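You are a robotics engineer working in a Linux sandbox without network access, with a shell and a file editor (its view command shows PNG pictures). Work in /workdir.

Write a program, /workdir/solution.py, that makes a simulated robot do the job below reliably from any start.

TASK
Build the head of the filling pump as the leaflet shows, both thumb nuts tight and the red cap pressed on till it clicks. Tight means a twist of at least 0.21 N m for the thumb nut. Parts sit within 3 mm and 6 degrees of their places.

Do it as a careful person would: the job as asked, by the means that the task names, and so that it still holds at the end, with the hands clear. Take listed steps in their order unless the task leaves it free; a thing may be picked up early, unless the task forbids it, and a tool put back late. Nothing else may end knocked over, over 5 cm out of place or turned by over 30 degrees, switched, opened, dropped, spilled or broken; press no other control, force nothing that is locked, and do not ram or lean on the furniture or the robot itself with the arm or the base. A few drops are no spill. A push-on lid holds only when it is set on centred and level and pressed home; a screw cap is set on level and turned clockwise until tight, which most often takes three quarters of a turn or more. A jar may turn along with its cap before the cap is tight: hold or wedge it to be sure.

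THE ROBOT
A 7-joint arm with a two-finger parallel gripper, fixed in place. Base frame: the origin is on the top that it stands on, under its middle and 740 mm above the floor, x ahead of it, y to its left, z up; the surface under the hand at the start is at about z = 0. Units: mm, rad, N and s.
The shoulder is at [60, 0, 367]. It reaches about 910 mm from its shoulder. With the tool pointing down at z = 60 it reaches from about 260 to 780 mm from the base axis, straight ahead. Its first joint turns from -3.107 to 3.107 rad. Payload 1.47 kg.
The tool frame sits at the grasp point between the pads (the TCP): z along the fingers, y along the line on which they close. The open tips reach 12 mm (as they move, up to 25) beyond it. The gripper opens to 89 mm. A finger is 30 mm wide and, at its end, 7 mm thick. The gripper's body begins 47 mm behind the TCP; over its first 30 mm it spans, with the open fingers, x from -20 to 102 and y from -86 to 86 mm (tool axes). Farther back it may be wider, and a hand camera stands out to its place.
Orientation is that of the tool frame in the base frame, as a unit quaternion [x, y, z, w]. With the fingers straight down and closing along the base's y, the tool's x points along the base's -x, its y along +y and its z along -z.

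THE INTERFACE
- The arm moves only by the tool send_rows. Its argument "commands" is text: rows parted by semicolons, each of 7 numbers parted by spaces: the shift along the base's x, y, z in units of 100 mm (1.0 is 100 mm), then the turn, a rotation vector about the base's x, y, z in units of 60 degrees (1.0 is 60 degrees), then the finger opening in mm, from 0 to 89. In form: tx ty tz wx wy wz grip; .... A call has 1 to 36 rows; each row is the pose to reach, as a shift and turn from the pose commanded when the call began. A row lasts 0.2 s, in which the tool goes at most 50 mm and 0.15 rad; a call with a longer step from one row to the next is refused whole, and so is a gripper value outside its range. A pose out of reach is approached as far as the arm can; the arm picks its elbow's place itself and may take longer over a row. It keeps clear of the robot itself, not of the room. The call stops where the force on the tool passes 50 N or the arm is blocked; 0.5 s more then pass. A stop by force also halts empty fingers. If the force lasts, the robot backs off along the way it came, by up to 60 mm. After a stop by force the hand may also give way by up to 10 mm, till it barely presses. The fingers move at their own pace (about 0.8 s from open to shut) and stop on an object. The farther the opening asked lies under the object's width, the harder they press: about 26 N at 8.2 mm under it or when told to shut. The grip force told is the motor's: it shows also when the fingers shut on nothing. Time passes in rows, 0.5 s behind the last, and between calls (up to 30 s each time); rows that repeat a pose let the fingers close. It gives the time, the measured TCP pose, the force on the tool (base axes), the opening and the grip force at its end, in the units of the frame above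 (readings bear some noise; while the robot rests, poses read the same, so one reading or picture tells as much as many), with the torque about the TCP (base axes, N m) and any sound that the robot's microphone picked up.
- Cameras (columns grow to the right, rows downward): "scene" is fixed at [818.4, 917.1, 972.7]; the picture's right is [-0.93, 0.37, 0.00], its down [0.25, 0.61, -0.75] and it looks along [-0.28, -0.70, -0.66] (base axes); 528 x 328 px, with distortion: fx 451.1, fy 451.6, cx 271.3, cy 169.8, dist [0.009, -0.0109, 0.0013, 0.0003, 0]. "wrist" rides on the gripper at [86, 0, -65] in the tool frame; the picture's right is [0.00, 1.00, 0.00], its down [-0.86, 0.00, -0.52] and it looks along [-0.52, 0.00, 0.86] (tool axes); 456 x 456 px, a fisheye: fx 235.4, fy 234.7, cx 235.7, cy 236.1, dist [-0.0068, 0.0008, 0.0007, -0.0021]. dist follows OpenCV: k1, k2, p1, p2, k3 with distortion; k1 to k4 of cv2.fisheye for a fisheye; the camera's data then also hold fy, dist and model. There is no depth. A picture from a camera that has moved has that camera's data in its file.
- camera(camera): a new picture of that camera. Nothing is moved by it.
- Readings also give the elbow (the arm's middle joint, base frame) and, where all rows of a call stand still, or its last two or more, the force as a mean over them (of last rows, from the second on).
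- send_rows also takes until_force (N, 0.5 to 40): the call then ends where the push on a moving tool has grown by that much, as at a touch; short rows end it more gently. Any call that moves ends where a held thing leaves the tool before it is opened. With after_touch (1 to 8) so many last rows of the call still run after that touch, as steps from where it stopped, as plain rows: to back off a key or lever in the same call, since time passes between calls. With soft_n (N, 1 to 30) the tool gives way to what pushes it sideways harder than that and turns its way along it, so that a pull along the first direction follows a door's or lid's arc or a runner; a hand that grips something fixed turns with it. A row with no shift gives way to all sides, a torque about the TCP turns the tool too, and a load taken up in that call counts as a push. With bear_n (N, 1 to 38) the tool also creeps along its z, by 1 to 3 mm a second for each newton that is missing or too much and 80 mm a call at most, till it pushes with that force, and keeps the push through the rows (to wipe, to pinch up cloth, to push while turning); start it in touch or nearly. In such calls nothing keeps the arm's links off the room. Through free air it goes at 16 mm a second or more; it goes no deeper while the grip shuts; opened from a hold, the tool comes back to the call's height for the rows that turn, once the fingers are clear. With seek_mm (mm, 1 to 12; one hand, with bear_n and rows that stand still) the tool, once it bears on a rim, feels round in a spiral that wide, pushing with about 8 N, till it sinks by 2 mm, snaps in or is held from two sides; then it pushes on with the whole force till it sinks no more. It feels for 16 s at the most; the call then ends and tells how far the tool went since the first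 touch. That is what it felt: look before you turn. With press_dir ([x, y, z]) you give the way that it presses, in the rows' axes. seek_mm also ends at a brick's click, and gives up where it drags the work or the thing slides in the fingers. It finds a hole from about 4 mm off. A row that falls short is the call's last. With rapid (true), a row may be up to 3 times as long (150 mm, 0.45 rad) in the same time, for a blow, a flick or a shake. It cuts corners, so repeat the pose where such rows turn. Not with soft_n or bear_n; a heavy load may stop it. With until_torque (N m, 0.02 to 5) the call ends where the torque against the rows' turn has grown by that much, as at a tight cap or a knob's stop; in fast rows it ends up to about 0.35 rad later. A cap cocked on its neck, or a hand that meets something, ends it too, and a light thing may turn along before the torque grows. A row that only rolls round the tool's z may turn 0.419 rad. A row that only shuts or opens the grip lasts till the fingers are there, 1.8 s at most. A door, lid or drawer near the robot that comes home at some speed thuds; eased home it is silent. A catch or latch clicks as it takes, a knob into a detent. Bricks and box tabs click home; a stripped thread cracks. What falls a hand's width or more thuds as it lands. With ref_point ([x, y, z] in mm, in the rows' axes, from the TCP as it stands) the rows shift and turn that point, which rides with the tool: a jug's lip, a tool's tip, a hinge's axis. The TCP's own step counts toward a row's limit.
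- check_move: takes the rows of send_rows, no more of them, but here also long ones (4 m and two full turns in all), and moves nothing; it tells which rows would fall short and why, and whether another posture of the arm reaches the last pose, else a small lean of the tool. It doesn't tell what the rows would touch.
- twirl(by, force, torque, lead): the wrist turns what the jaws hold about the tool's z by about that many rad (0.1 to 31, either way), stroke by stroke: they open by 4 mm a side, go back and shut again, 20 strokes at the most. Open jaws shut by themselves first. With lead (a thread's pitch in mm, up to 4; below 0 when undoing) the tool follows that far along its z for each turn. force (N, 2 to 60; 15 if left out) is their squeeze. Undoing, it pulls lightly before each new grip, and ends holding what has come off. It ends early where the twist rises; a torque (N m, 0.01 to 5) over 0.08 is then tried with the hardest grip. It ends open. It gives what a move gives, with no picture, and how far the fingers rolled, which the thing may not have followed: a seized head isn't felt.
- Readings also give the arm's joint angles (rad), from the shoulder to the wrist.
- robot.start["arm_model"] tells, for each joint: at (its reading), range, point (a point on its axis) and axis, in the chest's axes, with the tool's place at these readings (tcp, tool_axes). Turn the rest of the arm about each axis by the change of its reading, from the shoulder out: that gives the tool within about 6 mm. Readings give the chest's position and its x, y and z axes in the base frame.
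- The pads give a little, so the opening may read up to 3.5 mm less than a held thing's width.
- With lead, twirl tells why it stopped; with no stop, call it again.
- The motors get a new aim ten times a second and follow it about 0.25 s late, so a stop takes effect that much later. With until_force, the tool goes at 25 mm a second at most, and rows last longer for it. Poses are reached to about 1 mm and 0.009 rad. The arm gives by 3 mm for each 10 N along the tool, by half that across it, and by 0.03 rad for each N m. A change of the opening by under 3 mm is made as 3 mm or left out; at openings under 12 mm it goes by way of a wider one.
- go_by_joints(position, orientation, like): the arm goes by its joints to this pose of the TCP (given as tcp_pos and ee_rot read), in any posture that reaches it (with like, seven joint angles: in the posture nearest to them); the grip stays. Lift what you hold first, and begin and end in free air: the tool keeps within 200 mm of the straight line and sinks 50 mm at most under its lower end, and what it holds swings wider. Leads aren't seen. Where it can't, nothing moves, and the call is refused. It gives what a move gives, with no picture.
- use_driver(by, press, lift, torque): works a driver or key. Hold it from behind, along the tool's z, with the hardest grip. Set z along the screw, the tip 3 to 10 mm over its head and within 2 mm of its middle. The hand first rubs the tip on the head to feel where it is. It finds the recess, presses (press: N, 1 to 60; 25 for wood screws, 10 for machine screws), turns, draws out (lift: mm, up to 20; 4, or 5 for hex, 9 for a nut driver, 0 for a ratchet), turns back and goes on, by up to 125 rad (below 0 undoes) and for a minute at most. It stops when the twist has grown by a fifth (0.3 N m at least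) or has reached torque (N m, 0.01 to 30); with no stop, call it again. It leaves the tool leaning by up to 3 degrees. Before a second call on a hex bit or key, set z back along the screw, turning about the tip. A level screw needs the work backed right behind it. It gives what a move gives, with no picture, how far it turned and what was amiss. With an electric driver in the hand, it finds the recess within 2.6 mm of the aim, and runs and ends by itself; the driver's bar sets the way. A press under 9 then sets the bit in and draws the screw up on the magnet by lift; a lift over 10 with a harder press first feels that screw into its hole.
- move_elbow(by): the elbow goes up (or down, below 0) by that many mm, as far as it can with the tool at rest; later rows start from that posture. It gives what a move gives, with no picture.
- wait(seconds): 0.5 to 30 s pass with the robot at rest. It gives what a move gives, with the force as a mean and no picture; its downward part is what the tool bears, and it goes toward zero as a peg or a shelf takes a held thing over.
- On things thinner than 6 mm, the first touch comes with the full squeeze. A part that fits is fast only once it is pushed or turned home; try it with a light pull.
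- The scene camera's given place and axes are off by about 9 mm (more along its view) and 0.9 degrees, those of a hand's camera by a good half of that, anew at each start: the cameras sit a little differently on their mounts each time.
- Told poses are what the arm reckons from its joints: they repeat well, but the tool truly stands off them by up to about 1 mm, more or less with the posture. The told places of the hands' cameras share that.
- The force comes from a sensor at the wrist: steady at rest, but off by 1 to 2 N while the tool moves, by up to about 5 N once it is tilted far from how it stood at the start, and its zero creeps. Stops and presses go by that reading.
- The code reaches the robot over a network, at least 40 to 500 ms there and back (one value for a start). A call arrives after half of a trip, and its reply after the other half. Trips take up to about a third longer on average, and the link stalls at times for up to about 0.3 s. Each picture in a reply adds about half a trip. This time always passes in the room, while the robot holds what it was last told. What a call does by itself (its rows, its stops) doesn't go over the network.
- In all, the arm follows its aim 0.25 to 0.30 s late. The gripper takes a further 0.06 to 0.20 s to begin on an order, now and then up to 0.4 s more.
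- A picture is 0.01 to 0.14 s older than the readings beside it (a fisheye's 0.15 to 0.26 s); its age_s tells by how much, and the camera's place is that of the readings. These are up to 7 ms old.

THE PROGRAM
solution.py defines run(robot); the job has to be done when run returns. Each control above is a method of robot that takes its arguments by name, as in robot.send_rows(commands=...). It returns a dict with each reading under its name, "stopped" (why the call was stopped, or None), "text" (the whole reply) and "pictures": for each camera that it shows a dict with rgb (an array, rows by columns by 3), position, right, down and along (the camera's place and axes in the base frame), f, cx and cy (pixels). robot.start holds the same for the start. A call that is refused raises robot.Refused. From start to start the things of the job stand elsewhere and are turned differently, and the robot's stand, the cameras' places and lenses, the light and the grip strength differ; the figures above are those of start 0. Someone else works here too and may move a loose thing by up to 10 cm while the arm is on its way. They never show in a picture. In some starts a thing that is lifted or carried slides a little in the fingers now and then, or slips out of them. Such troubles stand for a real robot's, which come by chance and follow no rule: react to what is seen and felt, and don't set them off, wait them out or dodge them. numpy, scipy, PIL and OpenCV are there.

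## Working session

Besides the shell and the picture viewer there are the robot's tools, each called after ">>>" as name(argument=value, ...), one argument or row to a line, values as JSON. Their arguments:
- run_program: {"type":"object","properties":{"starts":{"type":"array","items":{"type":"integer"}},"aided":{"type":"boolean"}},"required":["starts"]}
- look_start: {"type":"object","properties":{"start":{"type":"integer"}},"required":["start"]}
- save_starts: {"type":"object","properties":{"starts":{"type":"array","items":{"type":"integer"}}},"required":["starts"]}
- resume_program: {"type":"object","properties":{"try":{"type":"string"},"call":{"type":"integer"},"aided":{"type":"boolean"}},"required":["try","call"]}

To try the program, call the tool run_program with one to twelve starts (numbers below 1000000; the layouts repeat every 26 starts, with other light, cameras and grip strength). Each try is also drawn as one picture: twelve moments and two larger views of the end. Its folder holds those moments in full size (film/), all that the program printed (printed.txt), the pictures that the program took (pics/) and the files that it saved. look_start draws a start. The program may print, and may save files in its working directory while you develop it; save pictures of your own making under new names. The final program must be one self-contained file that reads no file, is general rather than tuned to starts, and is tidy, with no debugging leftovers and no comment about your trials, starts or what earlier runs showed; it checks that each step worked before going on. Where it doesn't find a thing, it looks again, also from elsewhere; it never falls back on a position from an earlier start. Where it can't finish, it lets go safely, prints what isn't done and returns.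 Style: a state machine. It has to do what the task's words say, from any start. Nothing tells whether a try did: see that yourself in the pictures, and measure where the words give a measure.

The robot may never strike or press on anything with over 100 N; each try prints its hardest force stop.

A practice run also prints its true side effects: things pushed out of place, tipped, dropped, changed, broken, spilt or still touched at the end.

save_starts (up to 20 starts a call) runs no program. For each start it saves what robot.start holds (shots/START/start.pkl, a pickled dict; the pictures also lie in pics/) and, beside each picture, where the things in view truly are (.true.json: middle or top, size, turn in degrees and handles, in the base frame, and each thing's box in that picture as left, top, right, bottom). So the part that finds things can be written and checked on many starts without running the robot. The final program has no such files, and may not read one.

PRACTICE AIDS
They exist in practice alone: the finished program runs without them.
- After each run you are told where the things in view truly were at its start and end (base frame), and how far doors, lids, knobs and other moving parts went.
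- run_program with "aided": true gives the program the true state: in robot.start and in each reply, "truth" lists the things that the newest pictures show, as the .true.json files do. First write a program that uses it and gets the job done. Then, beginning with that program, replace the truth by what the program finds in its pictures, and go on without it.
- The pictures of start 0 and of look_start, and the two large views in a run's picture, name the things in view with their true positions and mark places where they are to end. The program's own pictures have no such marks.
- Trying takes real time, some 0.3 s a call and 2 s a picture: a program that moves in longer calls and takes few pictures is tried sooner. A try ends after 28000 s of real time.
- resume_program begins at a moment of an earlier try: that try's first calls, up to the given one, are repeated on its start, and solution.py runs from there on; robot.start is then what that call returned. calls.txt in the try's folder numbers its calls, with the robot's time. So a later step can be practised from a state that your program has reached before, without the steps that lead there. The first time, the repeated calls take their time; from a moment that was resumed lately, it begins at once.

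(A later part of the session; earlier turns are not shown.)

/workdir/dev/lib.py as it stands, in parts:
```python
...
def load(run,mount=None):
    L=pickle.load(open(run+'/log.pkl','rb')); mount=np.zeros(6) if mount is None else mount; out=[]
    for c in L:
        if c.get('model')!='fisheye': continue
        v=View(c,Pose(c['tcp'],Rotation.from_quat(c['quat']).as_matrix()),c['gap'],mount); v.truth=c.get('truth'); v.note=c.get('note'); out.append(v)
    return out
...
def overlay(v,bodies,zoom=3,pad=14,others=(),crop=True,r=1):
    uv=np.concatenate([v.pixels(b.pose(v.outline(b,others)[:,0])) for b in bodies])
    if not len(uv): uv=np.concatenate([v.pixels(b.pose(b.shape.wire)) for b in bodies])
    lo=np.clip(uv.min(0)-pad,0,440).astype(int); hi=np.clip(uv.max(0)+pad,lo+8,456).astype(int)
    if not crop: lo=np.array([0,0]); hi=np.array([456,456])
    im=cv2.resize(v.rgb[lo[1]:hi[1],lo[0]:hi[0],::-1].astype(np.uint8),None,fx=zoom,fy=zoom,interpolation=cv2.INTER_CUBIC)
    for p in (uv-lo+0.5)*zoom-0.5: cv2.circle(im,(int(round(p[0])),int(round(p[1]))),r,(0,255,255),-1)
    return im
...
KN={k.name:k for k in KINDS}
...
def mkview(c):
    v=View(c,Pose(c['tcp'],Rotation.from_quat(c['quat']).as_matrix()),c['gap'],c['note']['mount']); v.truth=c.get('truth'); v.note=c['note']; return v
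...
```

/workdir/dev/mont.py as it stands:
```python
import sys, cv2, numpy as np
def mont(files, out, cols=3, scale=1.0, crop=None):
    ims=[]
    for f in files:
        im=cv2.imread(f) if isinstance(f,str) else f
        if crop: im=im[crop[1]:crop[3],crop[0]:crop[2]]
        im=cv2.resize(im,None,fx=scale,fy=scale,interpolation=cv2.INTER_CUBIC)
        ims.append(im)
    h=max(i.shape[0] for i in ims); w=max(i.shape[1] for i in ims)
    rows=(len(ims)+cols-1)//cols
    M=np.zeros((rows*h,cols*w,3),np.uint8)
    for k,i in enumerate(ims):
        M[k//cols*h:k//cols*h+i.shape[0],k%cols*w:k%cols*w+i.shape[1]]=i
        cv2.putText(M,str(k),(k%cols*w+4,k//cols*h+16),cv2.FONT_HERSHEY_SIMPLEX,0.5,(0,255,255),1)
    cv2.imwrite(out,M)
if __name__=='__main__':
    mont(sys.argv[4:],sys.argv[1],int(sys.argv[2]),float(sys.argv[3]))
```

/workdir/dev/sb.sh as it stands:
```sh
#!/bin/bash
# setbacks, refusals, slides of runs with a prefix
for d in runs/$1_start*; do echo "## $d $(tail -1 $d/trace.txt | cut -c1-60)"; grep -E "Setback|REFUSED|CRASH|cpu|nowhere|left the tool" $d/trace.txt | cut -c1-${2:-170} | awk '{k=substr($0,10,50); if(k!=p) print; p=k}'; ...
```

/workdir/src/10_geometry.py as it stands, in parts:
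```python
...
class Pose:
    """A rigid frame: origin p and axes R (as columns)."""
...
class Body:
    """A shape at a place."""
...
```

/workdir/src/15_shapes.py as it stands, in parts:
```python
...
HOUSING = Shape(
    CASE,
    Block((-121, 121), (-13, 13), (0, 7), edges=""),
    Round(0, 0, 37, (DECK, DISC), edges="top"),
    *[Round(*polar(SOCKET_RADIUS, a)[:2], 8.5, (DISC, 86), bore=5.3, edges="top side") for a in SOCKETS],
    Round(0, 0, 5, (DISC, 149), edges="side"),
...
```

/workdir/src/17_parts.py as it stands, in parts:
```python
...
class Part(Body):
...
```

>>> run_program(
  starts=[79,80,81,83,85,87,92,93,94,97,99,102],
  aided=true,
)

```text
start 79: the program ran to its end; ended at 1144 s after 416 calls; force stops 0; side effects: none; picture: runs/016_start79/film.png
truly, at the start (base frame, mm): roller pin middle [525.0, 98.0, 26.0], turned -165.0 degrees; pump roller middle [691.0, 171.0, 11.0], turned 49.0 degrees; roller pin middle [486.0, 87.0, 26.0], turned -165.0 degrees; pump roller middle [674.0, 19.0, 11.0], turned -67.0 degrees; roller pin middle [448.0, 77.0, 26.0], turned -165.0 degrees; pump roller middle [762.0, 38.0, 11.0], turned -67.0 degrees; rotor star middle [827.0, 84.0, 9.0], turned -151.0 degrees; curved track middle [164.0, -284.0, 29.0], turned -131.0 degrees; tube guide middle [552.0, -89.0, 21.0], turned 62.0 degrees; pump cover middle [266.0, -349.0, 10.0], turned -134.0 degrees; thumb nut middle [168.0, -98.0, 8.0], turned 136.0 degrees; thumb nut middle [16.0, -230.0, 8.0], turned 39.0 degrees; shaft cap middle [74.0, -420.0, 10.0], turned -114.0 degrees; pin block middle [486.0, 87.0, 8.0], turned -165.0 degrees
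truly, at the end (base frame, mm): pump roller middle [386.0, -134.0, 97.0], turned -86.0 degrees; roller pin middle [386.0, -134.0, 97.0], turned 75.0 degrees; pump roller middle [375.0, -92.0, 97.0], turned 68.0 degrees; pump roller middle [418.0, -102.0, 97.0], turned -50.0 degrees; rotor star middle [399.0, -108.0, 117.0], turned 105.0 degrees; curved track middle [409.0, -126.0, 99.0], turned -135.0 degrees; tube guide middle [347.0, -64.0, 91.0], turned 45.0 degrees; pump cover middle [393.0, -110.0, 138.0], turned -135.0 degrees; thumb nut middle [439.0, -63.0, 142.0], turned 60.0 degrees; thumb nut middle [346.0, -156.0, 142.0], turned -77.0 degrees; shaft cap middle [392.0, -110.0, 146.0], turned -47.0 degrees; leaflet middle [600.0, -308.0, 133.0], turned -137.0 degrees; pin block middle [487.0, 87.0, 8.0], turned -165.0 degrees
416 1144 The pump head is built. | real 1747 cpu 121 | setbacks 2

start 80: the program ran to its end; ended at 428 s after 144 calls; force stops 0; side effects: none; picture: runs/016_start80/film.png
truly, at the start (base frame, mm): roller pin middle [541.0, 80.0, 26.0], turned -131.0 degrees; roller pin middle [515.0, 50.0, 26.0], turned -131.0 degrees; pump roller middle [467.0, 85.0, 11.0], turned -129.0 degrees; roller pin middle [489.0, 20.0, 26.0], turned -131.0 degrees; pump roller middle [631.0, 110.0, 11.0], turned 101.0 degrees; rotor star middle [706.0, 68.0, 9.0], turned 81.0 degrees; curved track middle [178.0, -210.0, 29.0], turned -132.0 degrees; tube guide middle [683.0, 227.0, 21.0], turned 130.0 degrees; pump cover middle [244.0, -308.0, 10.0], turned -133.0 degrees; thumb nut middle [-2.0, -161.0, 8.0], turned -142.0 degrees; thumb nut middle [362.0, -213.0, 8.0], turned -25.0 degrees; shaft cap middle [186.0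, -437.0, 10.0], turned 4.0 degrees; pin block middle [515.0, 50.0, 8.0], turned -131.0 degrees
truly, at the end (base frame, mm): roller pin middle [304.0, -101.0, 75.0], turned -129.0 degrees; pump roller middle [611.0, -12.0, 11.0], turned 81.0 degrees; roller pin middle [339.0, -56.0, 97.0], turned -14.0 degrees; pump roller middle [467.0, 85.0, 11.0], turned -129.0 degrees; roller pin middle [350.0, -100.0, 97.0], turned 121.0 degrees; pump roller middle [631.0, 110.0, 11.0], turned 101.0 degrees; rotor star middle [706.0, 68.0, 9.0], turned 81.0 degrees; curved track middle [136.0, -152.0, 29.0], turned -134.0 degrees; tube guide middle [683.0, 227.0, 21.0], turned 130.0 degrees; pump cover middle [244.0, -308.0, 10.0], turned -133.0 degrees; thumb nut middle [-2.0, -161.0, 8.0], turned -142.0 degrees; thumb nut middle [362.0, -213.0, 8.0], turned -25.0 degrees; shaft cap middle [186.0, -437.0, 10.0], turned 4.0 degrees; leaflet middle [511.0, -307.0, 133.0], turned -135.0 degrees; pin block middle [515.0, 53.0, 8.0], turned -130.0 degrees
144  428 Not done, still to be fitted: roller pin, roller, roller, roller, rotor star, curved track, tube guide, cover, thumb nut, thumb nut, red cap | real 1030 cpu 222 | setbacks 11

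start 81: the program ran to its end; ended at 1164 s after 493 calls; force stops 0; side effects: none; picture: runs/016_start81/film.png
truly, at the start (base frame, mm): roller pin middle [431.0, 608.0, 26.0], turned -105.0 degrees; pump roller middle [535.0, 682.0, 11.0], turned 102.0 degrees; roller pin middle [421.0, 570.0, 26.0], turned -105.0 degrees; pump roller middle [472.0, 299.0, 11.0], turned -155.0 degrees; roller pin middle [411.0, 531.0, 26.0], turned -105.0 degrees; pump roller middle [246.0, 347.0, 11.0], turned 114.0 degrees; rotor star middle [243.0, 686.0, 9.0], turned -87.0 degrees; curved track middle [168.0, 307.0, 29.0], turned -81.0 degrees; tube guide middle [460.0, 728.0, 21.0], turned -40.0 degrees; pump cover middle [550.0, 53.0, 10.0], turned -14.0 degrees; thumb nut middle [205.0, -138.0, 8.0], turned -2.0 degrees; thumb nut middle [373.0, -131.0, 8.0], turned 0.0 degrees; shaft cap middle [298.0, 53.0, 10.0], turned -160.0 degrees
truly, at the end (base frame, mm): pump roller middle [330.0, 350.0, 97.0], turned 28.0 degrees; pump roller middle [368.0, 328.0, 97.0], turned -49.0 degrees; pump roller middle [368.0, 373.0, 97.0], turned 0.0 degrees; rotor star middle [359.0, 344.0, 117.0], turned 30.0 degrees; curved track middle [378.0, 351.0, 99.0], turned -90.0 degrees; tube guide middle [291.0, 351.0, 91.0], turned -90.0 degrees; pump cover middle [356.0, 349.0, 138.0], turned -90.0 degrees; thumb nut middle [355.0, 416.0, 142.0], turned 118.0 degrees; thumb nut middle [355.0, 284.0, 142.0], turned 47.0 degrees; shaft cap middle [355.0, 350.0, 146.0], turned -152.0 degrees; leaflet middle [633.0, 390.0, 133.0], turned -97.0 degrees; pin block middle [422.0, 569.0, 8.0], turned -105.0 degrees
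493 1164 The pump head is built. | real 1850 cpu 136 | setbacks 4

start 83: the program ran to its end; ended at 1013 s after 342 calls; force stops 0; side effects: none; picture: runs/016_start83/film.png
truly, at the start (base frame, mm): roller pin middle [611.0, 46.0, 26.0], turned -118.0 degrees; pump roller middle [316.0, -5.0, 11.0], turned 150.0 degrees; roller pin middle [592.0, 11.0, 26.0], turned -118.0 degrees; pump roller middle [424.0, 107.0, 11.0], turned -42.0 degrees; roller pin middle [573.0, -24.0, 26.0], turned -118.0 degrees; pump roller middle [526.0, 53.0, 11.0], turned 33.0 degrees; rotor star middle [759.0, 329.0, 9.0], turned 92.0 degrees; curved track middle [206.0, -141.0, 29.0], turned -171.0 degrees; tube guide middle [709.0, 187.0, 21.0], turned -26.0 degrees; pump cover middle [328.0, -290.0, 10.0], turned -152.0 degrees; thumb nut middle [23.0, -241.0, 8.0], turned -176.0 degrees; thumb nut middle [424.0, -461.0, 8.0], turned -150.0 degrees; shaft cap middle [137.0, -311.0, 10.0], turned 158.0 degrees; leaflet middle [700.0, -174.0, 133.0], turned -125.0 degrees; pin block middle [592.0, 11.0, 8.0], turned -118.0 degrees
truly, at the end (base frame, mm): pump roller middle [421.0, -99.0, 97.0], turned -106.0 degrees; roller pin middle [421.0, -99.0, 97.0], turned 150.0 degrees; pump roller middle [409.0, -55.0, 97.0], turned 32.0 degrees; roller pin middle [453.0, -67.0, 97.0], turned -120.0 degrees; pump roller middle [453.0, -67.0, 97.0], turned 47.0 degrees; rotor star middle [423.0, -70.0, 117.0], turned -135.0 degrees; curved track middle [444.0, -91.0, 99.0], turned -135.0 degrees; tube guide middle [383.0, -29.0, 91.0], turned -135.0 degrees; pump cover middle [428.0, -74.0, 138.0], turned 45.0 degrees; thumb nut middle [474.0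, -27.0, 142.0], turned 35.0 degrees; thumb nut middle [381.0, -121.0, 142.0], turned -147.0 degrees; shaft cap middle [428.0, -74.0, 146.0], turned -173.0 degrees; pin block middle [592.0, 11.0, 8.0], turned -118.0 degrees; leaflet middle [700.0, -174.0, 133.0], turned -125.0 degrees
342 1013 The pump head is built. | real 1693 cpu 131 | setbacks 1

start 85: the program ran to its end; ended at 948 s after 370 calls; force stops 0; side effects: none; picture: runs/016_start85/film.png
truly, at the start (base frame, mm): roller pin middle [380.0, 398.0, 26.0], turned -83.0 degrees; pump roller middle [478.0, 278.0, 11.0], turned 84.0 degrees; roller pin middle [385.0, 358.0, 26.0], turned -83.0 degrees; pump roller middle [522.0, 467.0, 11.0], turned -67.0 degrees; roller pin middle [390.0, 318.0, 26.0], turned -83.0 degrees; pump roller middle [484.0, 172.0, 11.0], turned -37.0 degrees; rotor star middle [483.0, 362.0, 9.0], turned -34.0 degrees; curved track middle [327.0, -77.0, 29.0], turned -99.0 degrees; tube guide middle [308.0, 653.0, 21.0], turned -50.0 degrees; pump cover middle [550.0, -189.0, 10.0], turned -76.0 degrees; thumb nut middle [221.0, 183.0, 8.0], turned -165.0 degrees; thumb nut middle [464.0, 65.0, 8.0], turned -85.0 degrees; shaft cap middle [428.0, -261.0, 10.0], turned 98.0 degrees; leaflet middle [654.0, 156.0, 133.0], turned -88.0 degrees; pin block middle [385.0, 358.0, 8.0], turned -83.0 degrees
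truly, at the end (base frame, mm): pump roller middle [368.0, 127.0, 97.0], turned -22.0 degrees; roller pin middle [368.0, 172.0, 97.0], turned -75.0 degrees; pump roller middle [329.0, 150.0, 97.0], turned 68.0 degrees; pump roller middle [368.0, 173.0, 97.0], turned 39.0 degrees; rotor star middle [348.0, 151.0, 117.0], turned -90.0 degrees; curved track middle [377.0, 150.0, 99.0], turned -90.0 degrees; tube guide middle [292.0, 150.0, 91.0], turned -90.0 degrees; pump cover middle [356.0, 151.0, 138.0], turned -90.0 degrees; thumb nut middle [355.0, 216.0, 142.0], turned 120.0 degrees; thumb nut middle [355.0, 84.0, 142.0], turned -98.0 degrees; shaft cap middle [355.0, 150.0, 146.0], turned 148.0 degrees; pin block middle [385.0, 358.0, 8.0], turned -83.0 degrees; leaflet middle [654.0, 156.0, 133.0], turned -88.0 degrees
370  948 The pump head is built. | real 1593 cpu 124 | setbacks 2

start 87: the program ran to its end; ended at 1069 s after 361 calls; force stops 0; side effects: none; picture: runs/016_start87/film.png
truly, at the start (base frame, mm): roller pin middle [422.0, 223.0, 26.0], turned -73.0 degrees; pump roller middle [214.0, 149.0, 11.0], turned 95.0 degrees; roller pin middle [434.0, 184.0, 26.0], turned -73.0 degrees; pump roller middle [520.0, -121.0, 11.0], turned -90.0 degrees; roller pin middle [445.0, 146.0, 26.0], turned -73.0 degrees; pump roller middle [344.0, 131.0, 11.0], turned -63.0 degrees; rotor star middle [512.0, 364.0, 9.0], turned -27.0 degrees; curved track middle [187.0, -265.0, 29.0], turned -78.0 degrees; tube guide middle [186.0, 426.0, 21.0], turned 170.0 degrees; pump cover middle [416.0, -349.0, 10.0], turned -68.0 degrees; thumb nut middle [244.0, -44.0, 8.0], turned -106.0 degrees; thumb nut middle [270.0, -357.0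, 8.0], turned -97.0 degrees; shaft cap middle [552.0, -377.0, 10.0], turned 152.0 degrees; pin block middle [434.0, 184.0, 8.0], turned -73.0 degrees
truly, at the end (base frame, mm): pump roller middle [330.0, -50.0, 97.0], turned 34.0 degrees; roller pin middle [368.0, -28.0, 97.0], turned -45.0 degrees; pump roller middle [369.0, -73.0, 97.0], turned -1.0 degrees; roller pin middle [368.0, -73.0, 97.0], turned -150.0 degrees; pump roller middle [368.0, -27.0, 97.0], turned -22.0 degrees; rotor star middle [349.0, -50.0, 117.0], turned -90.0 degrees; curved track middle [378.0, -50.0, 99.0], turned -90.0 degrees; tube guide middle [291.0, -50.0, 91.0], turned -89.0 degrees; pump cover middle [355.0, -49.0, 138.0], turned -90.0 degrees; thumb nut middle [355.0, -116.0, 142.0], turned -150.0 degrees; thumb nut middle [355.0, 16.0, 142.0], turned -67.0 degrees; shaft cap middle [355.0, -50.0, 146.0], turned -180.0 degrees; leaflet middle [647.0, -66.0, 133.0], turned -90.0 degrees; pin block middle [434.0, 184.0, 8.0], turned -73.0 degrees
361 1069 The pump head is built. | real 1723 cpu 131 | setbacks 2

start 92: the program ran to its end; ended at 943 s after 360 calls; force stops 0; side effects: none; picture: runs/016_start92/film.png
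truly, at the start (base frame, mm): roller pin middle [396.0, 296.0, 26.0], turned -91.0 degrees; pump roller middle [481.0, 230.0, 11.0], turned -40.0 degrees; roller pin middle [395.0, 256.0, 26.0], turned -91.0 degrees; pump roller middle [236.0, 420.0, 11.0], turned -37.0 degrees; roller pin middle [395.0, 216.0, 26.0], turned -91.0 degrees; pump roller middle [468.0, 175.0, 11.0], turned -4.0 degrees; rotor star middle [478.0, 350.0, 9.0], turned -78.0 degrees; curved track middle [267.0, -228.0, 29.0], turned -84.0 degrees; tube guide middle [192.0, 295.0, 21.0], turned 93.0 degrees; pump cover middle [416.0, -169.0, 10.0], turned -73.0 degrees; thumb nut middle [154.0, -89.0, 8.0], turned -65.0 degrees; thumb nut middle [485.0, -301.0, 8.0], turned -1.0 degrees; shaft cap middle [582.0, -245.0, 10.0], turned 46.0 degrees; leaflet middle [636.0, 24.0, 133.0], turned -94.0 degrees
truly, at the end (base frame, mm): pump roller middle [368.0, 27.0, 97.0], turned -145.0 degrees; pump roller middle [329.0, 50.0, 97.0], turned -91.0 degrees; roller pin middle [368.0, 72.0, 97.0], turned -59.0 degrees; pump roller middle [367.0, 72.0, 97.0], turned 41.0 degrees; rotor star middle [348.0, 50.0, 117.0], turned -90.0 degrees; curved track middle [378.0, 49.0, 99.0], turned -90.0 degrees; tube guide middle [292.0, 50.0, 91.0], turned 90.0 degrees; pump cover middle [355.0, 51.0, 138.0], turned -90.0 degrees; thumb nut middle [355.0, -16.0, 142.0], turned -92.0 degrees; thumb nut middle [355.0, 116.0, 142.0], turned 14.0 degrees; shaft cap middle [355.0, 50.0, 146.0], turned 150.0 degrees; leaflet middle [636.0, 24.0, 133.0], turned -94.0 degrees; pin block middle [396.0, 254.0, 8.0], turned -91.0 degrees
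360  943 The pump head is built. | real 1578 cpu 131 | setbacks 5

start 93: the program ran to its end; ended at 1127 s after 384 calls; force stops 0; side effects: none; picture: runs/016_start93/film.png
truly, at the start (base frame, mm): roller pin middle [580.0, 113.0, 26.0], turned -99.0 degrees; pump roller middle [719.0, 86.0, 11.0], turned 156.0 degrees; roller pin middle [574.0, 73.0, 26.0], turned -99.0 degrees; pump roller middle [602.0, -89.0, 11.0], turned -151.0 degrees; roller pin middle [568.0, 34.0, 26.0], turned -99.0 degrees; pump roller middle [536.0, -173.0, 11.0], turned -83.0 degrees; rotor star middle [600.0, 250.0, 9.0], turned 69.0 degrees; curved track middle [156.0, -110.0, 29.0], turned -140.0 degrees; tube guide middle [495.0, 201.0, 21.0], turned 126.0 degrees; pump cover middle [310.0, -306.0, 10.0], turned -41.0 degrees; thumb nut middle [100.0, -329.0, 8.0], turned 3.0 degrees; thumb nut middle [42.0, -291.0, 8.0], turned -46.0 degrees; shaft cap middle [210.0, -418.0, 10.0], turned 87.0 degrees; leaflet middle [651.0, -279.0, 133.0], turned -133.0 degrees; pin block middle [574.0, 73.0, 8.0], turned -99.0 degrees
truly, at the end (base frame, mm): roller pin middle [417.0, -103.0, 97.0], turned -90.0 degrees; pump roller middle [374.0, -92.0, 97.0], turned -85.0 degrees; pump roller middle [386.0, -135.0, 97.0], turned 104.0 degrees; pump roller middle [418.0, -103.0, 97.0], turned 22.0 degrees; rotor star middle [399.0, -108.0, 117.0], turned 105.0 degrees; curved track middle [409.0, -125.0, 99.0], turned -135.0 degrees; tube guide middle [348.0, -64.0, 91.0], turned 45.0 degrees; pump cover middle [393.0, -110.0, 138.0], turned -135.0 degrees; thumb nut middle [346.0, -156.0, 142.0], turned 37.0 degrees; thumb nut middle [439.0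, -63.0, 142.0], turned 13.0 degrees; shaft cap middle [392.0, -110.0, 146.0], turned 114.0 degrees; leaflet middle [651.0, -279.0, 133.0], turned -133.0 degrees; pin block middle [574.0, 72.0, 8.0], turned -99.0 degrees
384 1127 The pump head is built. | real 1773 cpu 135 | setbacks 5

start 94: the program did not end by itself; ended at 371 s after 183 calls; force stops 0; side effects: none; picture: runs/016_start94/film.png
truly, at the start (base frame, mm): roller pin middle [462.0, 442.0, 26.0], turned -93.0 degrees; pump roller middle [170.0, 150.0, 11.0], turned -70.0 degrees; roller pin middle [459.0, 402.0, 26.0], turned -93.0 degrees; pump roller middle [474.0, 106.0, 11.0], turned 159.0 degrees; roller pin middle [457.0, 362.0, 26.0], turned -93.0 degrees; pump roller middle [386.0, 420.0, 11.0], turned 15.0 degrees; rotor star middle [151.0, 325.0, 9.0], turned -100.0 degrees; curved track middle [254.0, -10.0, 29.0], turned -113.0 degrees; tube guide middle [462.0, 577.0, 21.0], turned -66.0 degrees; pump cover middle [431.0, -92.0, 10.0], turned -73.0 degrees; thumb nut middle [557.0, -244.0, 8.0], turned 49.0 degrees; thumb nut middle [173.0, -294.0, 8.0], turned -100.0 degrees; shaft cap middle [266.0, -347.0, 10.0], turned 141.0 degrees; pin block middle [459.0, 402.0, 8.0], turned -93.0 degrees
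truly, at the end (base frame, mm): roller pin middle [368.0, 127.0, 97.0], turned 150.0 degrees; pump roller middle [204.0, 172.0, 11.0], turned 34.0 degrees; roller pin middle [368.0, 173.0, 97.0], turned -75.0 degrees; pump roller middle [368.0, 127.0, 97.0], turned 85.0 degrees; roller pin middle [329.0, 150.0, 97.0], turned 33.0 degrees; pump roller middle [329.0, 149.0, 97.0], turned 150.0 degrees; rotor star middle [151.0, 325.0, 9.0], turned -100.0 degrees; curved track middle [254.0, -10.0, 29.0], turned -113.0 degrees; tube guide middle [462.0, 577.0, 21.0], turned -66.0 degrees; pump cover middle [431.0, -92.0, 10.0], turned -73.0 degrees; thumb nut middle [557.0, -244.0, 8.0], turned 49.0 degrees; thumb nut middle [173.0, -294.0, 8.0], turned -100.0 degrees; shaft cap middle [266.0, -347.0, 10.0], turned 141.0 degrees; leaflet middle [650.0, 135.0, 133.0], turned -93.0 degrees; pin block middle [460.0, 402.0, 8.0], turned -93.0 degrees

start 97: the program ran to its end; ended at 1155 s after 416 calls; force stops 0; side effects: none; picture: runs/016_start97/film.png
truly, at the start (base frame, mm): roller pin middle [275.0, 298.0, 26.0], turned -59.0 degrees; pump roller middle [420.0, -121.0, 11.0], turned 38.0 degrees; roller pin middle [295.0, 264.0, 26.0], turned -59.0 degrees; pump roller middle [255.0, -26.0, 11.0], turned 132.0 degrees; roller pin middle [316.0, 229.0, 26.0], turned -59.0 degrees; pump roller middle [181.0, 394.0, 11.0], turned 171.0 degrees; rotor star middle [119.0, 360.0, 9.0], turned 141.0 degrees; curved track middle [538.0, -196.0, 29.0], turned -40.0 degrees; tube guide middle [233.0, 129.0, 21.0], turned -159.0 degrees; pump cover middle [670.0, -86.0, 10.0], turned -39.0 degrees; thumb nut middle [492.0, -50.0, 8.0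], turned 91.0 degrees; thumb nut middle [741.0, -277.0, 8.0], turned 55.0 degrees; shaft cap middle [620.0, -325.0, 10.0], turned -58.0 degrees; pin block middle [295.0, 264.0, 8.0], turned -59.0 degrees; leaflet middle [608.0, 296.0, 133.0], turned -49.0 degrees
truly, at the end (base frame, mm): roller pin middle [421.0, 99.0, 97.0], turned -14.0 degrees; pump roller middle [453.0, 67.0, 97.0], turned -126.0 degrees; roller pin middle [453.0, 67.0, 97.0], turned -166.0 degrees; pump roller middle [421.0, 99.0, 97.0], turned 88.0 degrees; pump roller middle [409.0, 55.0, 97.0], turned -39.0 degrees; rotor star middle [435.0, 73.0, 117.0], turned 75.0 degrees; curved track middle [444.0, 90.0, 99.0], turned -45.0 degrees; tube guide middle [383.0, 29.0, 91.0], turned 135.0 degrees; pump cover middle [428.0, 75.0, 138.0], turned -45.0 degrees; thumb nut middle [474.0, 28.0, 142.0], turned 79.0 degrees; thumb nut middle [381.0, 121.0, 142.0], turned 56.0 degrees; shaft cap middle [428.0, 74.0, 146.0], turned 17.0 degrees; leaflet middle [608.0, 296.0, 133.0], turned -49.0 degrees; pin block middle [296.0, 264.0, 8.0], turned -59.0 degrees
416 1155 The pump head is built. | real 1976 cpu 219 | setbacks 3

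start 99: the program ran to its end; ended at 974 s after 364 calls; force stops 0; side effects: none; picture: runs/016_start99/film.png
truly, at the start (base frame, mm): roller pin middle [609.0, 109.0, 26.0], turned -127.0 degrees; pump roller middle [644.0, 57.0, 11.0], turned 135.0 degrees; roller pin middle [585.0, 77.0, 26.0], turned -127.0 degrees; pump roller middle [424.0, 124.0, 11.0], turned -60.0 degrees; roller pin middle [561.0, 45.0, 26.0], turned -127.0 degrees; pump roller middle [620.0, 8.0, 11.0], turned -179.0 degrees; rotor star middle [534.0, -76.0, 9.0], turned 104.0 degrees; curved track middle [136.0, -161.0, 29.0], turned -112.0 degrees; tube guide middle [503.0, 207.0, 21.0], turned -139.0 degrees; pump cover middle [280.0, -235.0, 10.0], turned 55.0 degrees; thumb nut middle [223.0, 34.0, 8.0], turned -47.0 degrees; thumb nut middle [119.0, -345.0, 8.0], turned -158.0 degrees; shaft cap middle [32.0, -373.0, 10.0], turned -146.0 degrees; pin block middle [585.0, 77.0, 8.0], turned -127.0 degrees; leaflet middle [587.0, -252.0, 133.0], turned -134.0 degrees
truly, at the end (base frame, mm): roller pin middle [418.0, -32.0, 97.0], turned -120.0 degrees; pump roller middle [386.0, -64.0, 97.0], turned 15.0 degrees; roller pin middle [386.0, -64.0, 97.0], turned 105.0 degrees; pump roller middle [418.0, -31.0, 97.0], turned -75.0 degrees; pump roller middle [374.0, -20.0, 97.0], turned -89.0 degrees; rotor star middle [399.0, -37.0, 117.0], turned 105.0 degrees; curved track middle [409.0, -55.0, 99.0], turned -135.0 degrees; tube guide middle [348.0, 6.0, 91.0], turned -135.0 degrees; pump cover middle [394.0, -38.0, 138.0], turned -135.0 degrees; thumb nut middle [346.0, -85.0, 142.0], turned -127.0 degrees; thumb nut middle [439.0, 8.0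, 142.0], turned -114.0 degrees; shaft cap middle [392.0, -39.0, 146.0], turned -82.0 degrees; leaflet middle [587.0, -252.0, 133.0], turned -134.0 degrees; pin block middle [585.0, 77.0, 8.0], turned -127.0 degrees
364  974 The pump head is built. | real 1648 cpu 133 | setbacks 0

start 102: the program ran to its end; ended at 1062 s after 359 calls; force stops 0; side effects: none; picture: runs/016_start102/film.png
truly, at the start (base frame, mm): roller pin middle [360.0, 232.0, 26.0], turned -116.0 degrees; pump roller middle [257.0, 306.0, 11.0], turned 175.0 degrees; roller pin middle [342.0, 196.0, 26.0], turned -116.0 degrees; pump roller middle [532.0, 291.0, 11.0], turned 45.0 degrees; roller pin middle [324.0, 160.0, 26.0], turned -116.0 degrees; pump roller middle [427.0, 103.0, 11.0], turned -129.0 degrees; rotor star middle [439.0, 343.0, 9.0], turned -137.0 degrees; curved track middle [177.0, -253.0, 29.0], turned -90.0 degrees; tube guide middle [188.0, 75.0, 21.0], turned -62.0 degrees; pump cover middle [412.0, -334.0, 10.0], turned -105.0 degrees; thumb nut middle [309.0, -514.0, 8.0], turned 177.0 degrees; thumb nut middle [586.0, -426.0, 8.0], turned -44.0 degrees; shaft cap middle [337.0, -469.0, 10.0], turned 173.0 degrees
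truly, at the end (base frame, mm): roller pin middle [368.0, -27.0, 97.0], turned -90.0 degrees; pump roller middle [329.0, -50.0, 97.0], turned -35.0 degrees; roller pin middle [368.0, -73.0, 97.0], turned 146.0 degrees; pump roller middle [369.0, -73.0, 97.0], turned -60.0 degrees; pump roller middle [369.0, -27.0, 97.0], turned -115.0 degrees; rotor star middle [359.0, -44.0, 117.0], turned 150.0 degrees; curved track middle [377.0, -50.0, 99.0], turned -90.0 degrees; tube guide middle [291.0, -50.0, 91.0], turned -90.0 degrees; pump cover middle [355.0, -50.0, 138.0], turned -90.0 degrees; thumb nut middle [355.0, -116.0, 142.0], turned -143.0 degrees; thumb nut middle [355.0, 16.0, 142.0], turned -29.0 degrees; shaft cap middle [355.0, -50.0, 146.0], turned -143.0 degrees; leaflet middle [647.0, 11.0, 133.0], turned -92.0 degrees; pin block middle [342.0, 195.0, 8.0], turned -116.0 degrees
359 1062 The pump head is built. | real 1656 cpu 108 | setbacks 0
```

```bash
cd /workdir && ls runs/016_start94 && cat runs/016_start94/printed.txt | tail; tail -8 runs/016_start94/calls.txt | cut -c1-300; dev/sb.sh 016 2>&1 | grep -v "cpu"
```

```text
calls.txt
film
film.png
pics
printed.txt
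solution.py
176 359.3 s send_rows
177 361.9 s go_by_joints
178 363.4 s go_by_joints
179 363.4 s camera
180 365.3 s send_rows
181 368.2 s go_by_joints
182 370.7 s go_by_joints
183 370.8 s camera
## runs/016_start102 359 1062 The pump head is built.
## runs/016_start79 416 1144 The pump head is built.
189  386    send_rows  [831.5 77.8 78.3] F [0.2 0.5 -1.1] T [-0.070 0.000 0.000] gap 13.7 0.1 stopped in row 5: the held thing left the tool; the commande   
191  391 Setback: the rotor star slipped out
291  576    go_by_joints  [335.2 -316.7 185.5] F [0.3 1.0 -0.1] T [-0.090 0.010 0.010] gap 2.9 0.1 the held thing left the tool; the commanded pose is now the  thud  
293  579 Setback: the cover slipped out
## runs/016_start80 144  428 Not done, still to be fitted: roller pin, roller, r
 52  129    send_rows until=6 [350.1 -99.5 159.0] F [0.0 0.3 0.1] T [-0.040 0.020 0.010] gap 0.0 16.9 stopped in row 14: the held thing left the tool; the command   
 54  132 Setback: the roller pin slipped out over its seat
 59  143 Setback: the roller pin is not in its seat
 88  204 Setback: things are not where they were
103  258 Setback: the curved track has gone
106  264 Setback: things are not where they were
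112  300 Setback: things are not where they were
118  330 Setback: the roller pin has gone
136  371 Setback: the roller had to be set aside
136  371 Setback: no way to take the roller pin
143  424 Setback: things are not where they were
## runs/016_start81 493 1164 The pump head is built.
284  483 Setback: the rotor star does not go in
287  489    send_rows until=6 [201.9 512.8 92.1] F [-0.2 0.0 -0.6] T [0.000 -0.040 0.030] gap 14.5 0.0 stopped in row 8: the held thing left the tool; the commande   
291  508 Setback: the rotor star slipped out
294  512 Setback: no way to take the rotor star
491 1161 Setback: the cap took a second push
## runs/016_start83 342 1013 The pump head is built.
153  298 Setback: things are not where they were
## runs/016_start85 370  948 The pump head is built.
341  892 Setback: the red cap has gone
344  895 Setback: no way to take the red cap
## runs/016_start87 361 1069 The pump head is built.
 40  113 Setback: the thumb nut had to be set aside
132  312 Setback: the roller has gone
## runs/016_start92 360  943 The pump head is built.
280  665 Setback: things are not where they were
## runs/016_start93 384 1127 The pump head is built.
171  382 Setback: no way to take the curved track
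194  447 Setback: the curved track had to be set aside
197  452 Setback: things are not where they were
355 1060 Setback: the red cap has gone
358 1064 Setback: no way to take the red cap
tail: cannot open 'runs/016_start94/trace.txt' for reading: No such file or directory
## runs/016_start94 
grep: runs/016_start94/trace.txt: No such file or directory
## runs/016_start97 416 1155 The pump head is built.
108  218   REFUSED go_by_joints it found no way there; nothing moved from [0.28 -0.12 -0.01 2.57 -0.01 0.69 -1.54] to [-0.65 -0.45 0.77 3.09 0.71 0.48 -0.31]
125  262    go_by_joints  [309.0 -27.2 128.8] F [0.2 0.4 0.4] T [-0.060 0.030 0.010] gap 15.6 0.0 the held thing left the tool; the commanded pose is now the  thud  
127  266 Setback: the roller slipped out
181  373 Setback: things are not where they were
242  503    go_by_joints  [552.3 -65.0 242.2] F [2.2 5.8 0.2] T [-0.480 0.160 0.140] gap 6.1 0.1 the held thing left the tool; the commanded pose is now the  thud  
244  506 Setback: the curved track slipped out
## runs/016_start99 364  974 The pump head is built.
```

```bash
cd /workdir && cut -c1-220 runs/016_start80/trace.txt | sed -n '30,175p' | grep -v " pic "
```

```text
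 22   71 == grasp 0 tcp [515 50 49]
 23   71    follow roller pin True [0.1 0.8 0.0] s 0.49
 27   78 == carry 0 tcp [514 51 144]
 29   83 == insert 0 tcp [338 -55 224]
 33   92    send_rows until=6 soft_=2 [338.8 -55.5 128.5] F [0.0 -1.0 -0.4] T [0.000 0.000 0.010] gap 9.9 20.7 stopped in row 6:    
 34   93    send_rows until=6 soft_=2 [338.9 -55.5 126.8] F [-0.1 -0.3 -0.4] T [0.020 0.010 0.010] gap 9.9 20.6    
 35   94    send_rows until=6 soft_=2 [338.7 -55.7 123.1] F [0.2 0.0 -0.1] T [-0.010 0.010 0.000] gap 9.9 20.9    
 36   96    send_rows until=4 soft_=2 [339.0 -55.8 120.1] F [0.2 0.1 0.4] T [0.000 0.030 0.010] gap 9.9 20.9 stopped in row 5:    
 36   96 == release 0 tcp [339 -56 120]
 36   96    ended off goal (housing axes) roller pin [-0.03 1.20 0.40] ang 0.2 toolx [-0.0 -1.0 0.0]
 38  100 == verify 0 tcp [339 -56 205]
 39  100    seat 1 [0.27 0.27 0.25 0.26 0.27 0.25] h 0.0
 41  104    seat 2 [0.48 0.48 0.36 0.25 0.29 0.25] h -0.0
 41  104 == choose 1 tcp [366 -47 241]
 41  104 == approach 1 tcp [366 -47 241]
 41  104    roller pin [540.2 81.4 26.0] cost 0.82 tilt 0 tips [0.0 0.0 20.0] w 10 ways 1 1 q [0.15 0.35 0.01 2.17 -0.01 0.62 0.09]
 45  115 == grasp 1 tcp [540 81 49]
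 46  115    follow roller pin True [-0.2 0.1 0.0] s 0.64
 50  123 == carry 1 tcp [540 82 145]
 51  126 == insert 1 tcp [350 -100 225]
 52  129    send_rows until=6 [350.1 -99.5 159.0] F [0.0 0.3 0.1] T [-0.040 0.020 0.010] gap 0.0 16.9 stopped in row 14: the held thing left the tool; the command   
 52  129 == lose 1 tcp [350 -100 159]
 54  132 Setback: the roller pin slipped out over its seat
 54  132 == verify 1 tcp [350 -99 209]
 55  132    seat 1 [0.36 0.36 0.24 0.21 0.30 0.31] h -0.0
 57  138    seat 2 [0.23 0.23 0.17 0.15 0.21 0.18] h 0.0
 59  143    seat 3 [0.16 0.16 0.13 0.10 0.16 0.12] h -0.0
 59  143 Setback: the roller pin is not in its seat
 59  143 == seek 1 tcp [424 -118 222]
 63  149    add roller pin [180 -188 5] zaxis [0.4 -0.9 0.0] b 0.69
 63  149 == choose 1 tcp [334 -37 282]
 63  149 == approach 1 tcp [334 -37 282]
 63  149    roller pin [487.9 20.4 26.0] cost 0.82 tilt 0 tips [0.0 0.0 20.0] w 10 ways 1 1 q [0.03 0.20 0.02 2.40 -0.01 0.54 -0.03]
 67  164 == grasp 1 tcp [488 21 49]
 68  164    follow roller pin True [0.1 0.4 0.0] s 0.57
 72  170 == carry 1 tcp [488 22 143]
 73  173 == insert 1 tcp [350 -99 224]
 78  183    send_rows until=6 soft_=2 [350.1 -99.6 127.7] F [0.6 0.2 -0.2] T [0.040 0.010 0.010] gap 9.9 20.9 stopped in row 7:    
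 79  185    send_rows until=6 soft_=2 [350.2 -99.7 126.3] F [0.1 0.1 0.0] T [0.020 0.020 0.010] gap 9.9 21.5    
 80  186    send_rows until=6 soft_=2 [350.3 -99.4 122.4] F [-0.2 0.3 -0.1] T [-0.030 -0.020 0.010] gap 9.9 21.7    
 81  188    send_rows until=4 soft_=2 [350.2 -99.4 119.2] F [-0.1 0.0 0.9] T [0.010 -0.020 0.010] gap 9.9 20.8 stopped in row 6:    
 81  188 == release 1 tcp [350 -99 119]
 81  188    ended off goal (housing axes) roller pin [0.28 0.14 -0.10] ang 0.4 toolx [0.9 0.5 0.0]
 83  192 == verify 1 tcp [350 -100 204]
 84  192    seat 1 [0.57 0.57 0.50 0.37 0.33 0.40] h 0.0
 84  192 == choose 2 tcp [350 -100 204]
 84  192 == approach 2 tcp [350 -100 204]
 84  192    curved track [176.7 -209.1 29.0] cost 0.83 tilt 10 tips [0.0 49.0 39.6] w 16 ways 1 1 q [-1.17 -0.30 0.04 2.90 0.30 0.63 0.94]
 88  204    follow curved track True [2.1 0.5 0.0] s 0.76
 88  204    follow roller pin False [0.0 0.0 0.0] s 0.07
 88  204 Setback: things are not where they were
 88  204 == choose 2 tcp [192 -230 160]
 88  204 == seek 2 tcp [192 -230 160]
 91  212    follow curved track True [-2.2 -0.5 -0.0] s 0.74
 91  212    add roller pin [103 -108 5] zaxis [1.0 0.0 0.0] b 0.55
 91  212 == choose 2 tcp [134 -233 202]
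 91  212 == approach 2 tcp [134 -233 202]
 91  212    curved track [176.8 -208.8 29.0] cost 0.83 tilt 10 tips [0.0 49.0 39.6] w 16 ways 1 1 q [-1.15 -0.30 0.02 2.90 0.28 0.63 0.94]
 94  230    follow curved track True [1.0 0.4 0.0] s 0.76
 94  230    follow roller pin False [0.0 0.0 0.0] s 0.04
 94  230 Setback: things are not where they were
 94  230 == choose 2 tcp [193 -229 159]
 94  230 == seek 2 tcp [193 -229 159]
 97  235    follow curved track True [-0.9 0.5 0.0] s 0.69
 97  235    add roller pin [141 -223 5] zaxis [-0.9 0.4 0.0] b 0.58
 97  235 == choose 2 tcp [123 -178 200]
 97  235 == approach 2 tcp [123 -178 200]
 97  235    curved track [177.0 -207.8 29.0] cost 0.83 tilt 10 tips [0.0 49.0 39.6] w 16 ways 1 1 q [-1.14 -0.30 0.02 2.90 0.28 0.63 0.94]
100  249    follow curved track True [0.7 -0.3 0.0] s 0.76
101  255 == grasp 2 tcp [194 -228 64]
102  255    follow curved track False [0.0 0.0 0.0] s -0.05
103  258 Setback: the curved track has gone
103  258 == choose 2 tcp [194 -229 160]
103  258 == approach 2 tcp [194 -229 160]
103  258    roller pin [141.3 -223.3 4.8] cost 4.92 tilt 10 tips [-0.0 0.9 30.8] w 10 ways 1 1 q [-1.12 -0.17 -0.01 2.92 -0.23 0.54 -0.52]
106  264    follow thumb nut False [0.0 0.0 0.0] s 0.03
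106  264    follow roller pin False [0.0 0.0 0.0] s 0.00
106  264    add curved track [135 -150 29] zaxis [0.0 0.0 1.0] b 0.74
106  264 Setback: things are not where they were
106  264 == choose 2 tcp [153 -229 124]
106  264 == seek 2 tcp [153 -229 124]
109  273    add thumb nut [-2 -160 8] zaxis [0.0 0.0 1.0] b 0.74
109  273    add roller pin [338 -102 98] zaxis [0.0 0.0 1.0] b 0.56
109  273 == choose 2 tcp [203 -208 202]
109  273    cpu 19
109  273 == approach 2 tcp [203 -208 202]
109  273    roller pin [338.3 -102.1 98.0] cost 1.54 tilt 10 tips [0.0 0.0 29.6] w 10 ways 1 1 q [-0.50 -0.58 0.10 2.91 0.26 0.69 2.27]
112  300    follow thumb nut False [0.0 0.0 0.0] s 0.27
112  300    follow roller pin False [0.0 0.0 0.0] s 0.01
112  300    add roller pin [397 -305 22] zaxis [0.0 0.0 1.0] b 0.41
112  300 Setback: things are not where they were
112  300 == choose 2 tcp [334 -103 225]
112  300    cpu 13
112  300 == approach 2 tcp [334 -103 225]
112  300    roller pin [397.2 -305.0 22.0] cost 2.97 tilt 20 tips [-0.0 10.6 32.1] w 10 ways 1 1 q [-0.90 0.13 0.10 2.65 -0.40 0.02 -2.77]
115  322    follow roller pin True [0.0 -1.6 0.0] s 0.39
116  327 == grasp 2 tcp [383 -293 56]
117  327    follow roller pin False [0.0 0.0 0.0] s 0.23
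118  330 Setback: the roller pin has gone
118  330 == choose 2 tcp [384 -294 150]
118  330 == seek 2 tcp [384 -294 150]
121  337    add thumb nut [362 -212 8] zaxis [0.0 0.0 1.0] b 0.51
121  337    add roller pin [469 -251 22] zaxis [0.0 0.0 1.0] b 0.35
121  337 == choose 2 tcp [353 -261 202]
121  337    cpu 37
121  337 == approach 2 tcp [353 -261 202]
121  337    roller [435.2 -152.7 11.0] cost 0.92 tilt 0 tips [0.0 0.0 4.5] w 26 ways 1 1 q [-0.39 0.19 0.00 2.49 -0.00 0.46 0.40]
124  341    follow roller True [0.2 0.4 -0.0] s 0.78
125  346 == grasp 2 tcp [435 -153 30]
126  346    follow roller True [0.4 -0.6 -0.0] s 0.71
130  355 == carry 2 tcp [435 -153 124]
131  355    hold roller d [0.07 -0.82 0.03] [-0.0 -0.0 -0.0] s 0.50 ('true-est', '[0.4 0.1 0.4]', 'tilt', 0)
131  355 == park 2 tcp [435 -153 124]
132  358 == set_down 2 tcp [610 -11 123]
134  367    send_rows until=4 [610.7 -12.4 29.3] F [0.5 0.0 0.6] T [-0.010 0.050 0.010] gap 25.5 19.1 stopped in row 20:   
136  371 Setback: the roller had to be set aside
136  371 == choose 2 tcp [610 -12 120]
136  371 Setback: no way to take the roller pin
136  371    cpu 28
```

```bash
cd /workdir && export OMP_NUM_THREADS=1 && cat > dev/t37.py <<'EOF'
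# run:pic ... -> pictures with all believed loose parts drawn
exec(open('dev/lib.py').read())
ims=[]; cache={}
for a in sys.argv[1:]:
    run,i=a.split(':')
    if run not in cache: cache[run]=[c for c in pickle.load(open('runs/'+run+'/log.pkl','rb')) if c.get('model')=='fisheye']
    for j in i.split(','):
        v=mkview(cache[run][int(j)]); n=v.note
        B=[Part(KN[k],Pose(*p)) for k,p in n['loose']] or [Body(HOUSING,Pose(*n['housing']))]
        if n['hold']: B.append(Part(KN[n['kind']],v.tool@Pose(*n['hold'])))
        ims.append(overlay(v,B,zoom=1,crop=False,r=0))
mont(ims,'v/a.png',3,1.08)
EOF
grep -E " pic |add|==" runs/016_start80/trace.txt | sed -n '45,120p' | cut -c1-60 | tr '\n' ';' | cut -c1-2500
```

```text
 59  143   pic 17; 59  143 == seek 1 tcp [424 -118 222]; 63  149   pic 18; 63  149    add roller pin [180 -188 5] zaxis [0.4 -0.9 0.0]; 63  149 == choose 1 tcp [334 -37 282]; 63  149 == approach 1 tcp [334 -37 282]; 66  158   pic 19; 67  164 == grasp 1 tcp [488 21 49]; 68  164   pic 20; 72  170 == carry 1 tcp [488 22 143]; 73  173 == insert 1 tcp [350 -99 224]; 81  188 == release 1 tcp [350 -99 119]; 83  192 == verify 1 tcp [350 -100 204]; 84  192   pic 21; 84  192 == choose 2 tcp [350 -100 204]; 84  192 == approach 2 tcp [350 -100 204]; 88  204   pic 22; 88  204 == choose 2 tcp [192 -230 160]; 88  204 == seek 2 tcp [192 -230 160]; 91  212   pic 23; 91  212    add roller pin [103 -108 5] zaxis [1.0 0.0 0.0] ; 91  212 == choose 2 tcp [134 -233 202]; 91  212 == approach 2 tcp [134 -233 202]; 94  230   pic 24; 94  230 == choose 2 tcp [193 -229 159]; 94  230 == seek 2 tcp [193 -229 159]; 97  235   pic 25; 97  235    add roller pin [141 -223 5] zaxis [-0.9 0.4 0.0]; 97  235 == choose 2 tcp [123 -178 200]; 97  235 == approach 2 tcp [123 -178 200];100  249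   pic 26;101  255 == grasp 2 tcp [194 -228 64];102  255   pic 27;103  258 == choose 2 tcp [194 -229 160];103  258 == approach 2 tcp [194 -229 160];106  264   pic 28;106  264    add curved track [135 -150 29] zaxis [0.0 0.0 1.;106  264 == choose 2 tcp [153 -229 124];106  264 == seek 2 tcp [153 -229 124];109  273   pic 29;109  273    add thumb nut [-2 -160 8] zaxis [0.0 0.0 1.0] b ;109  273    add roller pin [338 -102 98] zaxis [0.0 0.0 1.0];109  273 == choose 2 tcp [203 -208 202];109  273 == approach 2 tcp [203 -208 202];112  300   pic 30;112  300    add roller pin [397 -305 22] zaxis [0.0 0.0 1.0];112  300 == choose 2 tcp [334 -103 225];112  300 == approach 2 tcp [334 -103 225];115  322   pic 31;116  327 == grasp 2 tcp [383 -293 56];117  327   pic 32;118  330 == choose 2 tcp [384 -294 150];118  330 == seek 2 tcp [384 -294 150];121  337   pic 33;121  337    add thumb nut [362 -212 8] zaxis [0.0 0.0 1.0] b;121  337    add roller pin [469 -251 22] zaxis [0.0 0.0 1.0];121  337 == choose 2 tcp [353 -261 202];121  337 == approach 2 tcp [353 -261 202];124  341   pic 34;125  346 == grasp 2 tcp [435 -153 30];126  346   pic 35;130  355 == carry 2 tcp [435 -153 124];131  355   pic 36;131  355 == park 2 tcp [435 -153 124];132  358 == set_down 2 tcp [610 -11 123];136  371 == choose 2 tcp [610 -12 120];136  371 == seek 2 tcp [610 -12 120];139  406   pic 37;139  406    add roller pin [265 -84 75] zaxis [-0.8 0.6 0.0];139  406
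```

```bash
cd /workdir && export OMP_NUM_THREADS=1 && python dev/t37.py 016_start80:15,17,18,23,29,33
```

```text
(no output)
```

View /workdir/v/a.png

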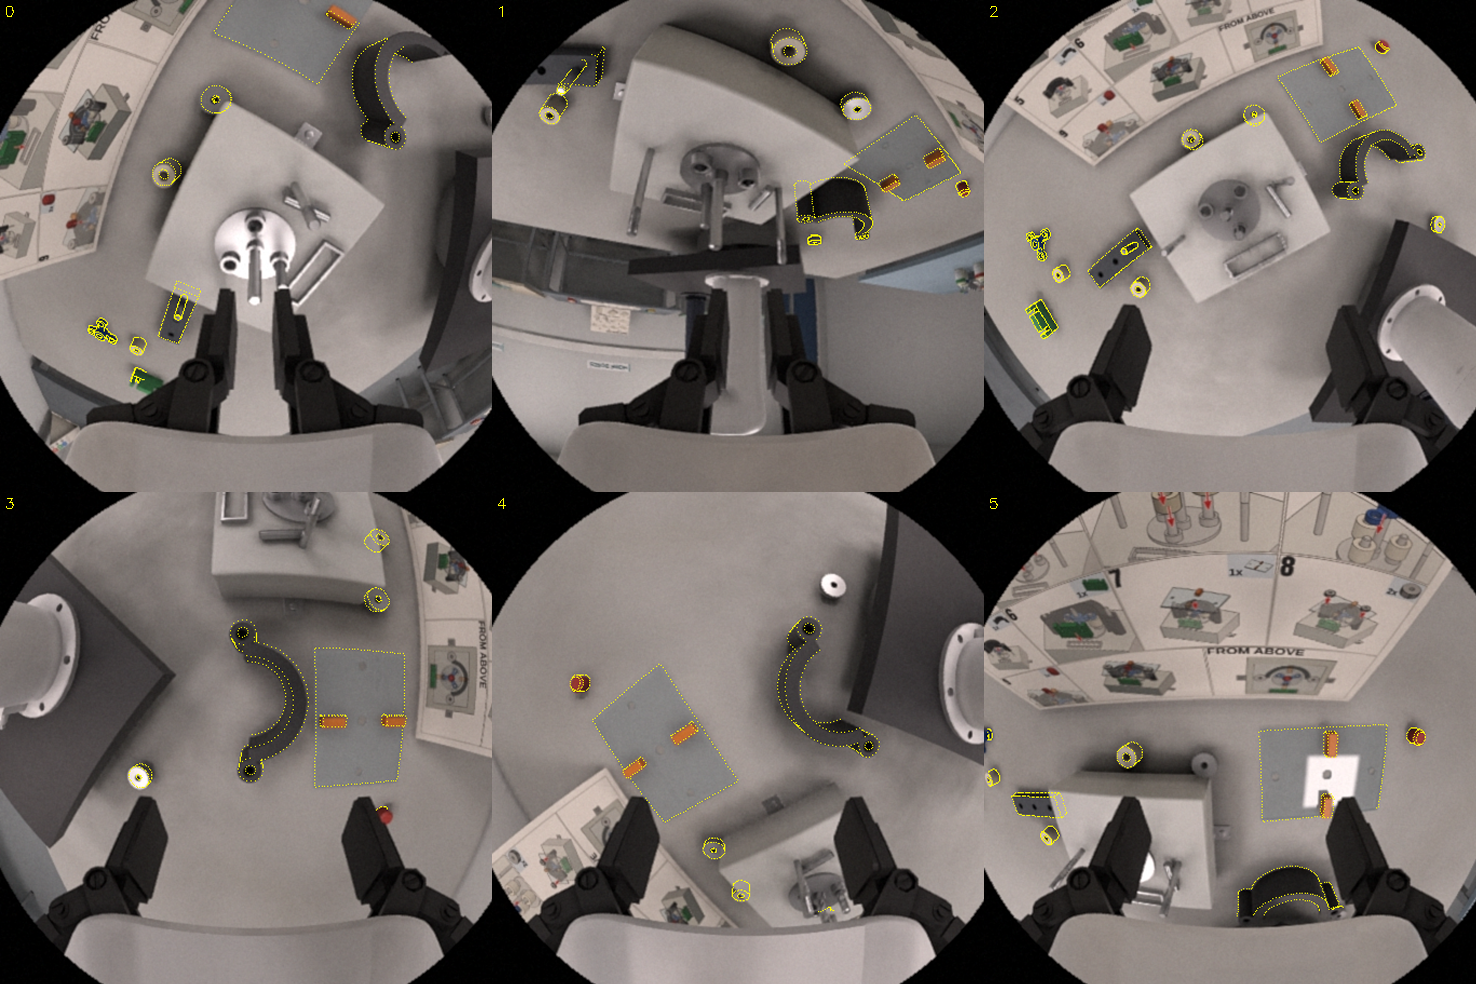

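```bash
cd /workdir && cat /sys/fs/cgroup/memory.events /sys/fs/cgroup/memory.max /sys/fs/cgroup/memory.peak 2>&1; dmesg 2>&1 | tail -5; free -m; df -h /workdir | tail -1; du -sh runs; ls runs/016_start94/pics | tail -4; tail -30 runs/016_start94/calls.txt | tr '\n' ';'
```

```text
cat: /sys/fs/cgroup/memory.events: No such file or directory
cat: /sys/fs/cgroup/memory.max: No such file or directory
cat: /sys/fs/cgroup/memory.peak: No such file or directory
bash: line 136: dmesg: command not found
               total        used        free      shared  buff/cache   available
Mem:            3984         361        3246          13         602        3623
Swap:              0           0           0
/dev/vda        252G  3.7G   78G   5% /
1.9G	runs
210_wrist.json
210_wrist.png
214_wrist.json
214_wrist.png
154 301.5 s camera;155 311.4 s send_rows;156 313.5 s go_by_joints;157 313.5 s camera;158 315.5 s send_rows;159 319.5 s go_by_joints;160 319.5 s camera;161 325.9 s send_rows;162 330.2 s go_by_joints;163 330.2 s camera;164 333.3 s send_rows;165 334.2 s go_by_joints;166 334.2 s camera;167 339.0 s send_rows;168 339.1 s camera;169 340.0 s send_rows;170 341.4 s send_rows;171 342.8 s send_rows;172 345.4 s send_rows;173 347.0 s send_rows;174 353.1 s go_by_joints;175 353.2 s camera;176 359.3 s send_rows;177 361.9 s go_by_joints;178 363.4 s go_by_joints;179 363.4 s camera;180 365.3 s send_rows;181 368.2 s go_by_joints;182 370.7 s go_by_joints;183 370.8 s camera;
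```

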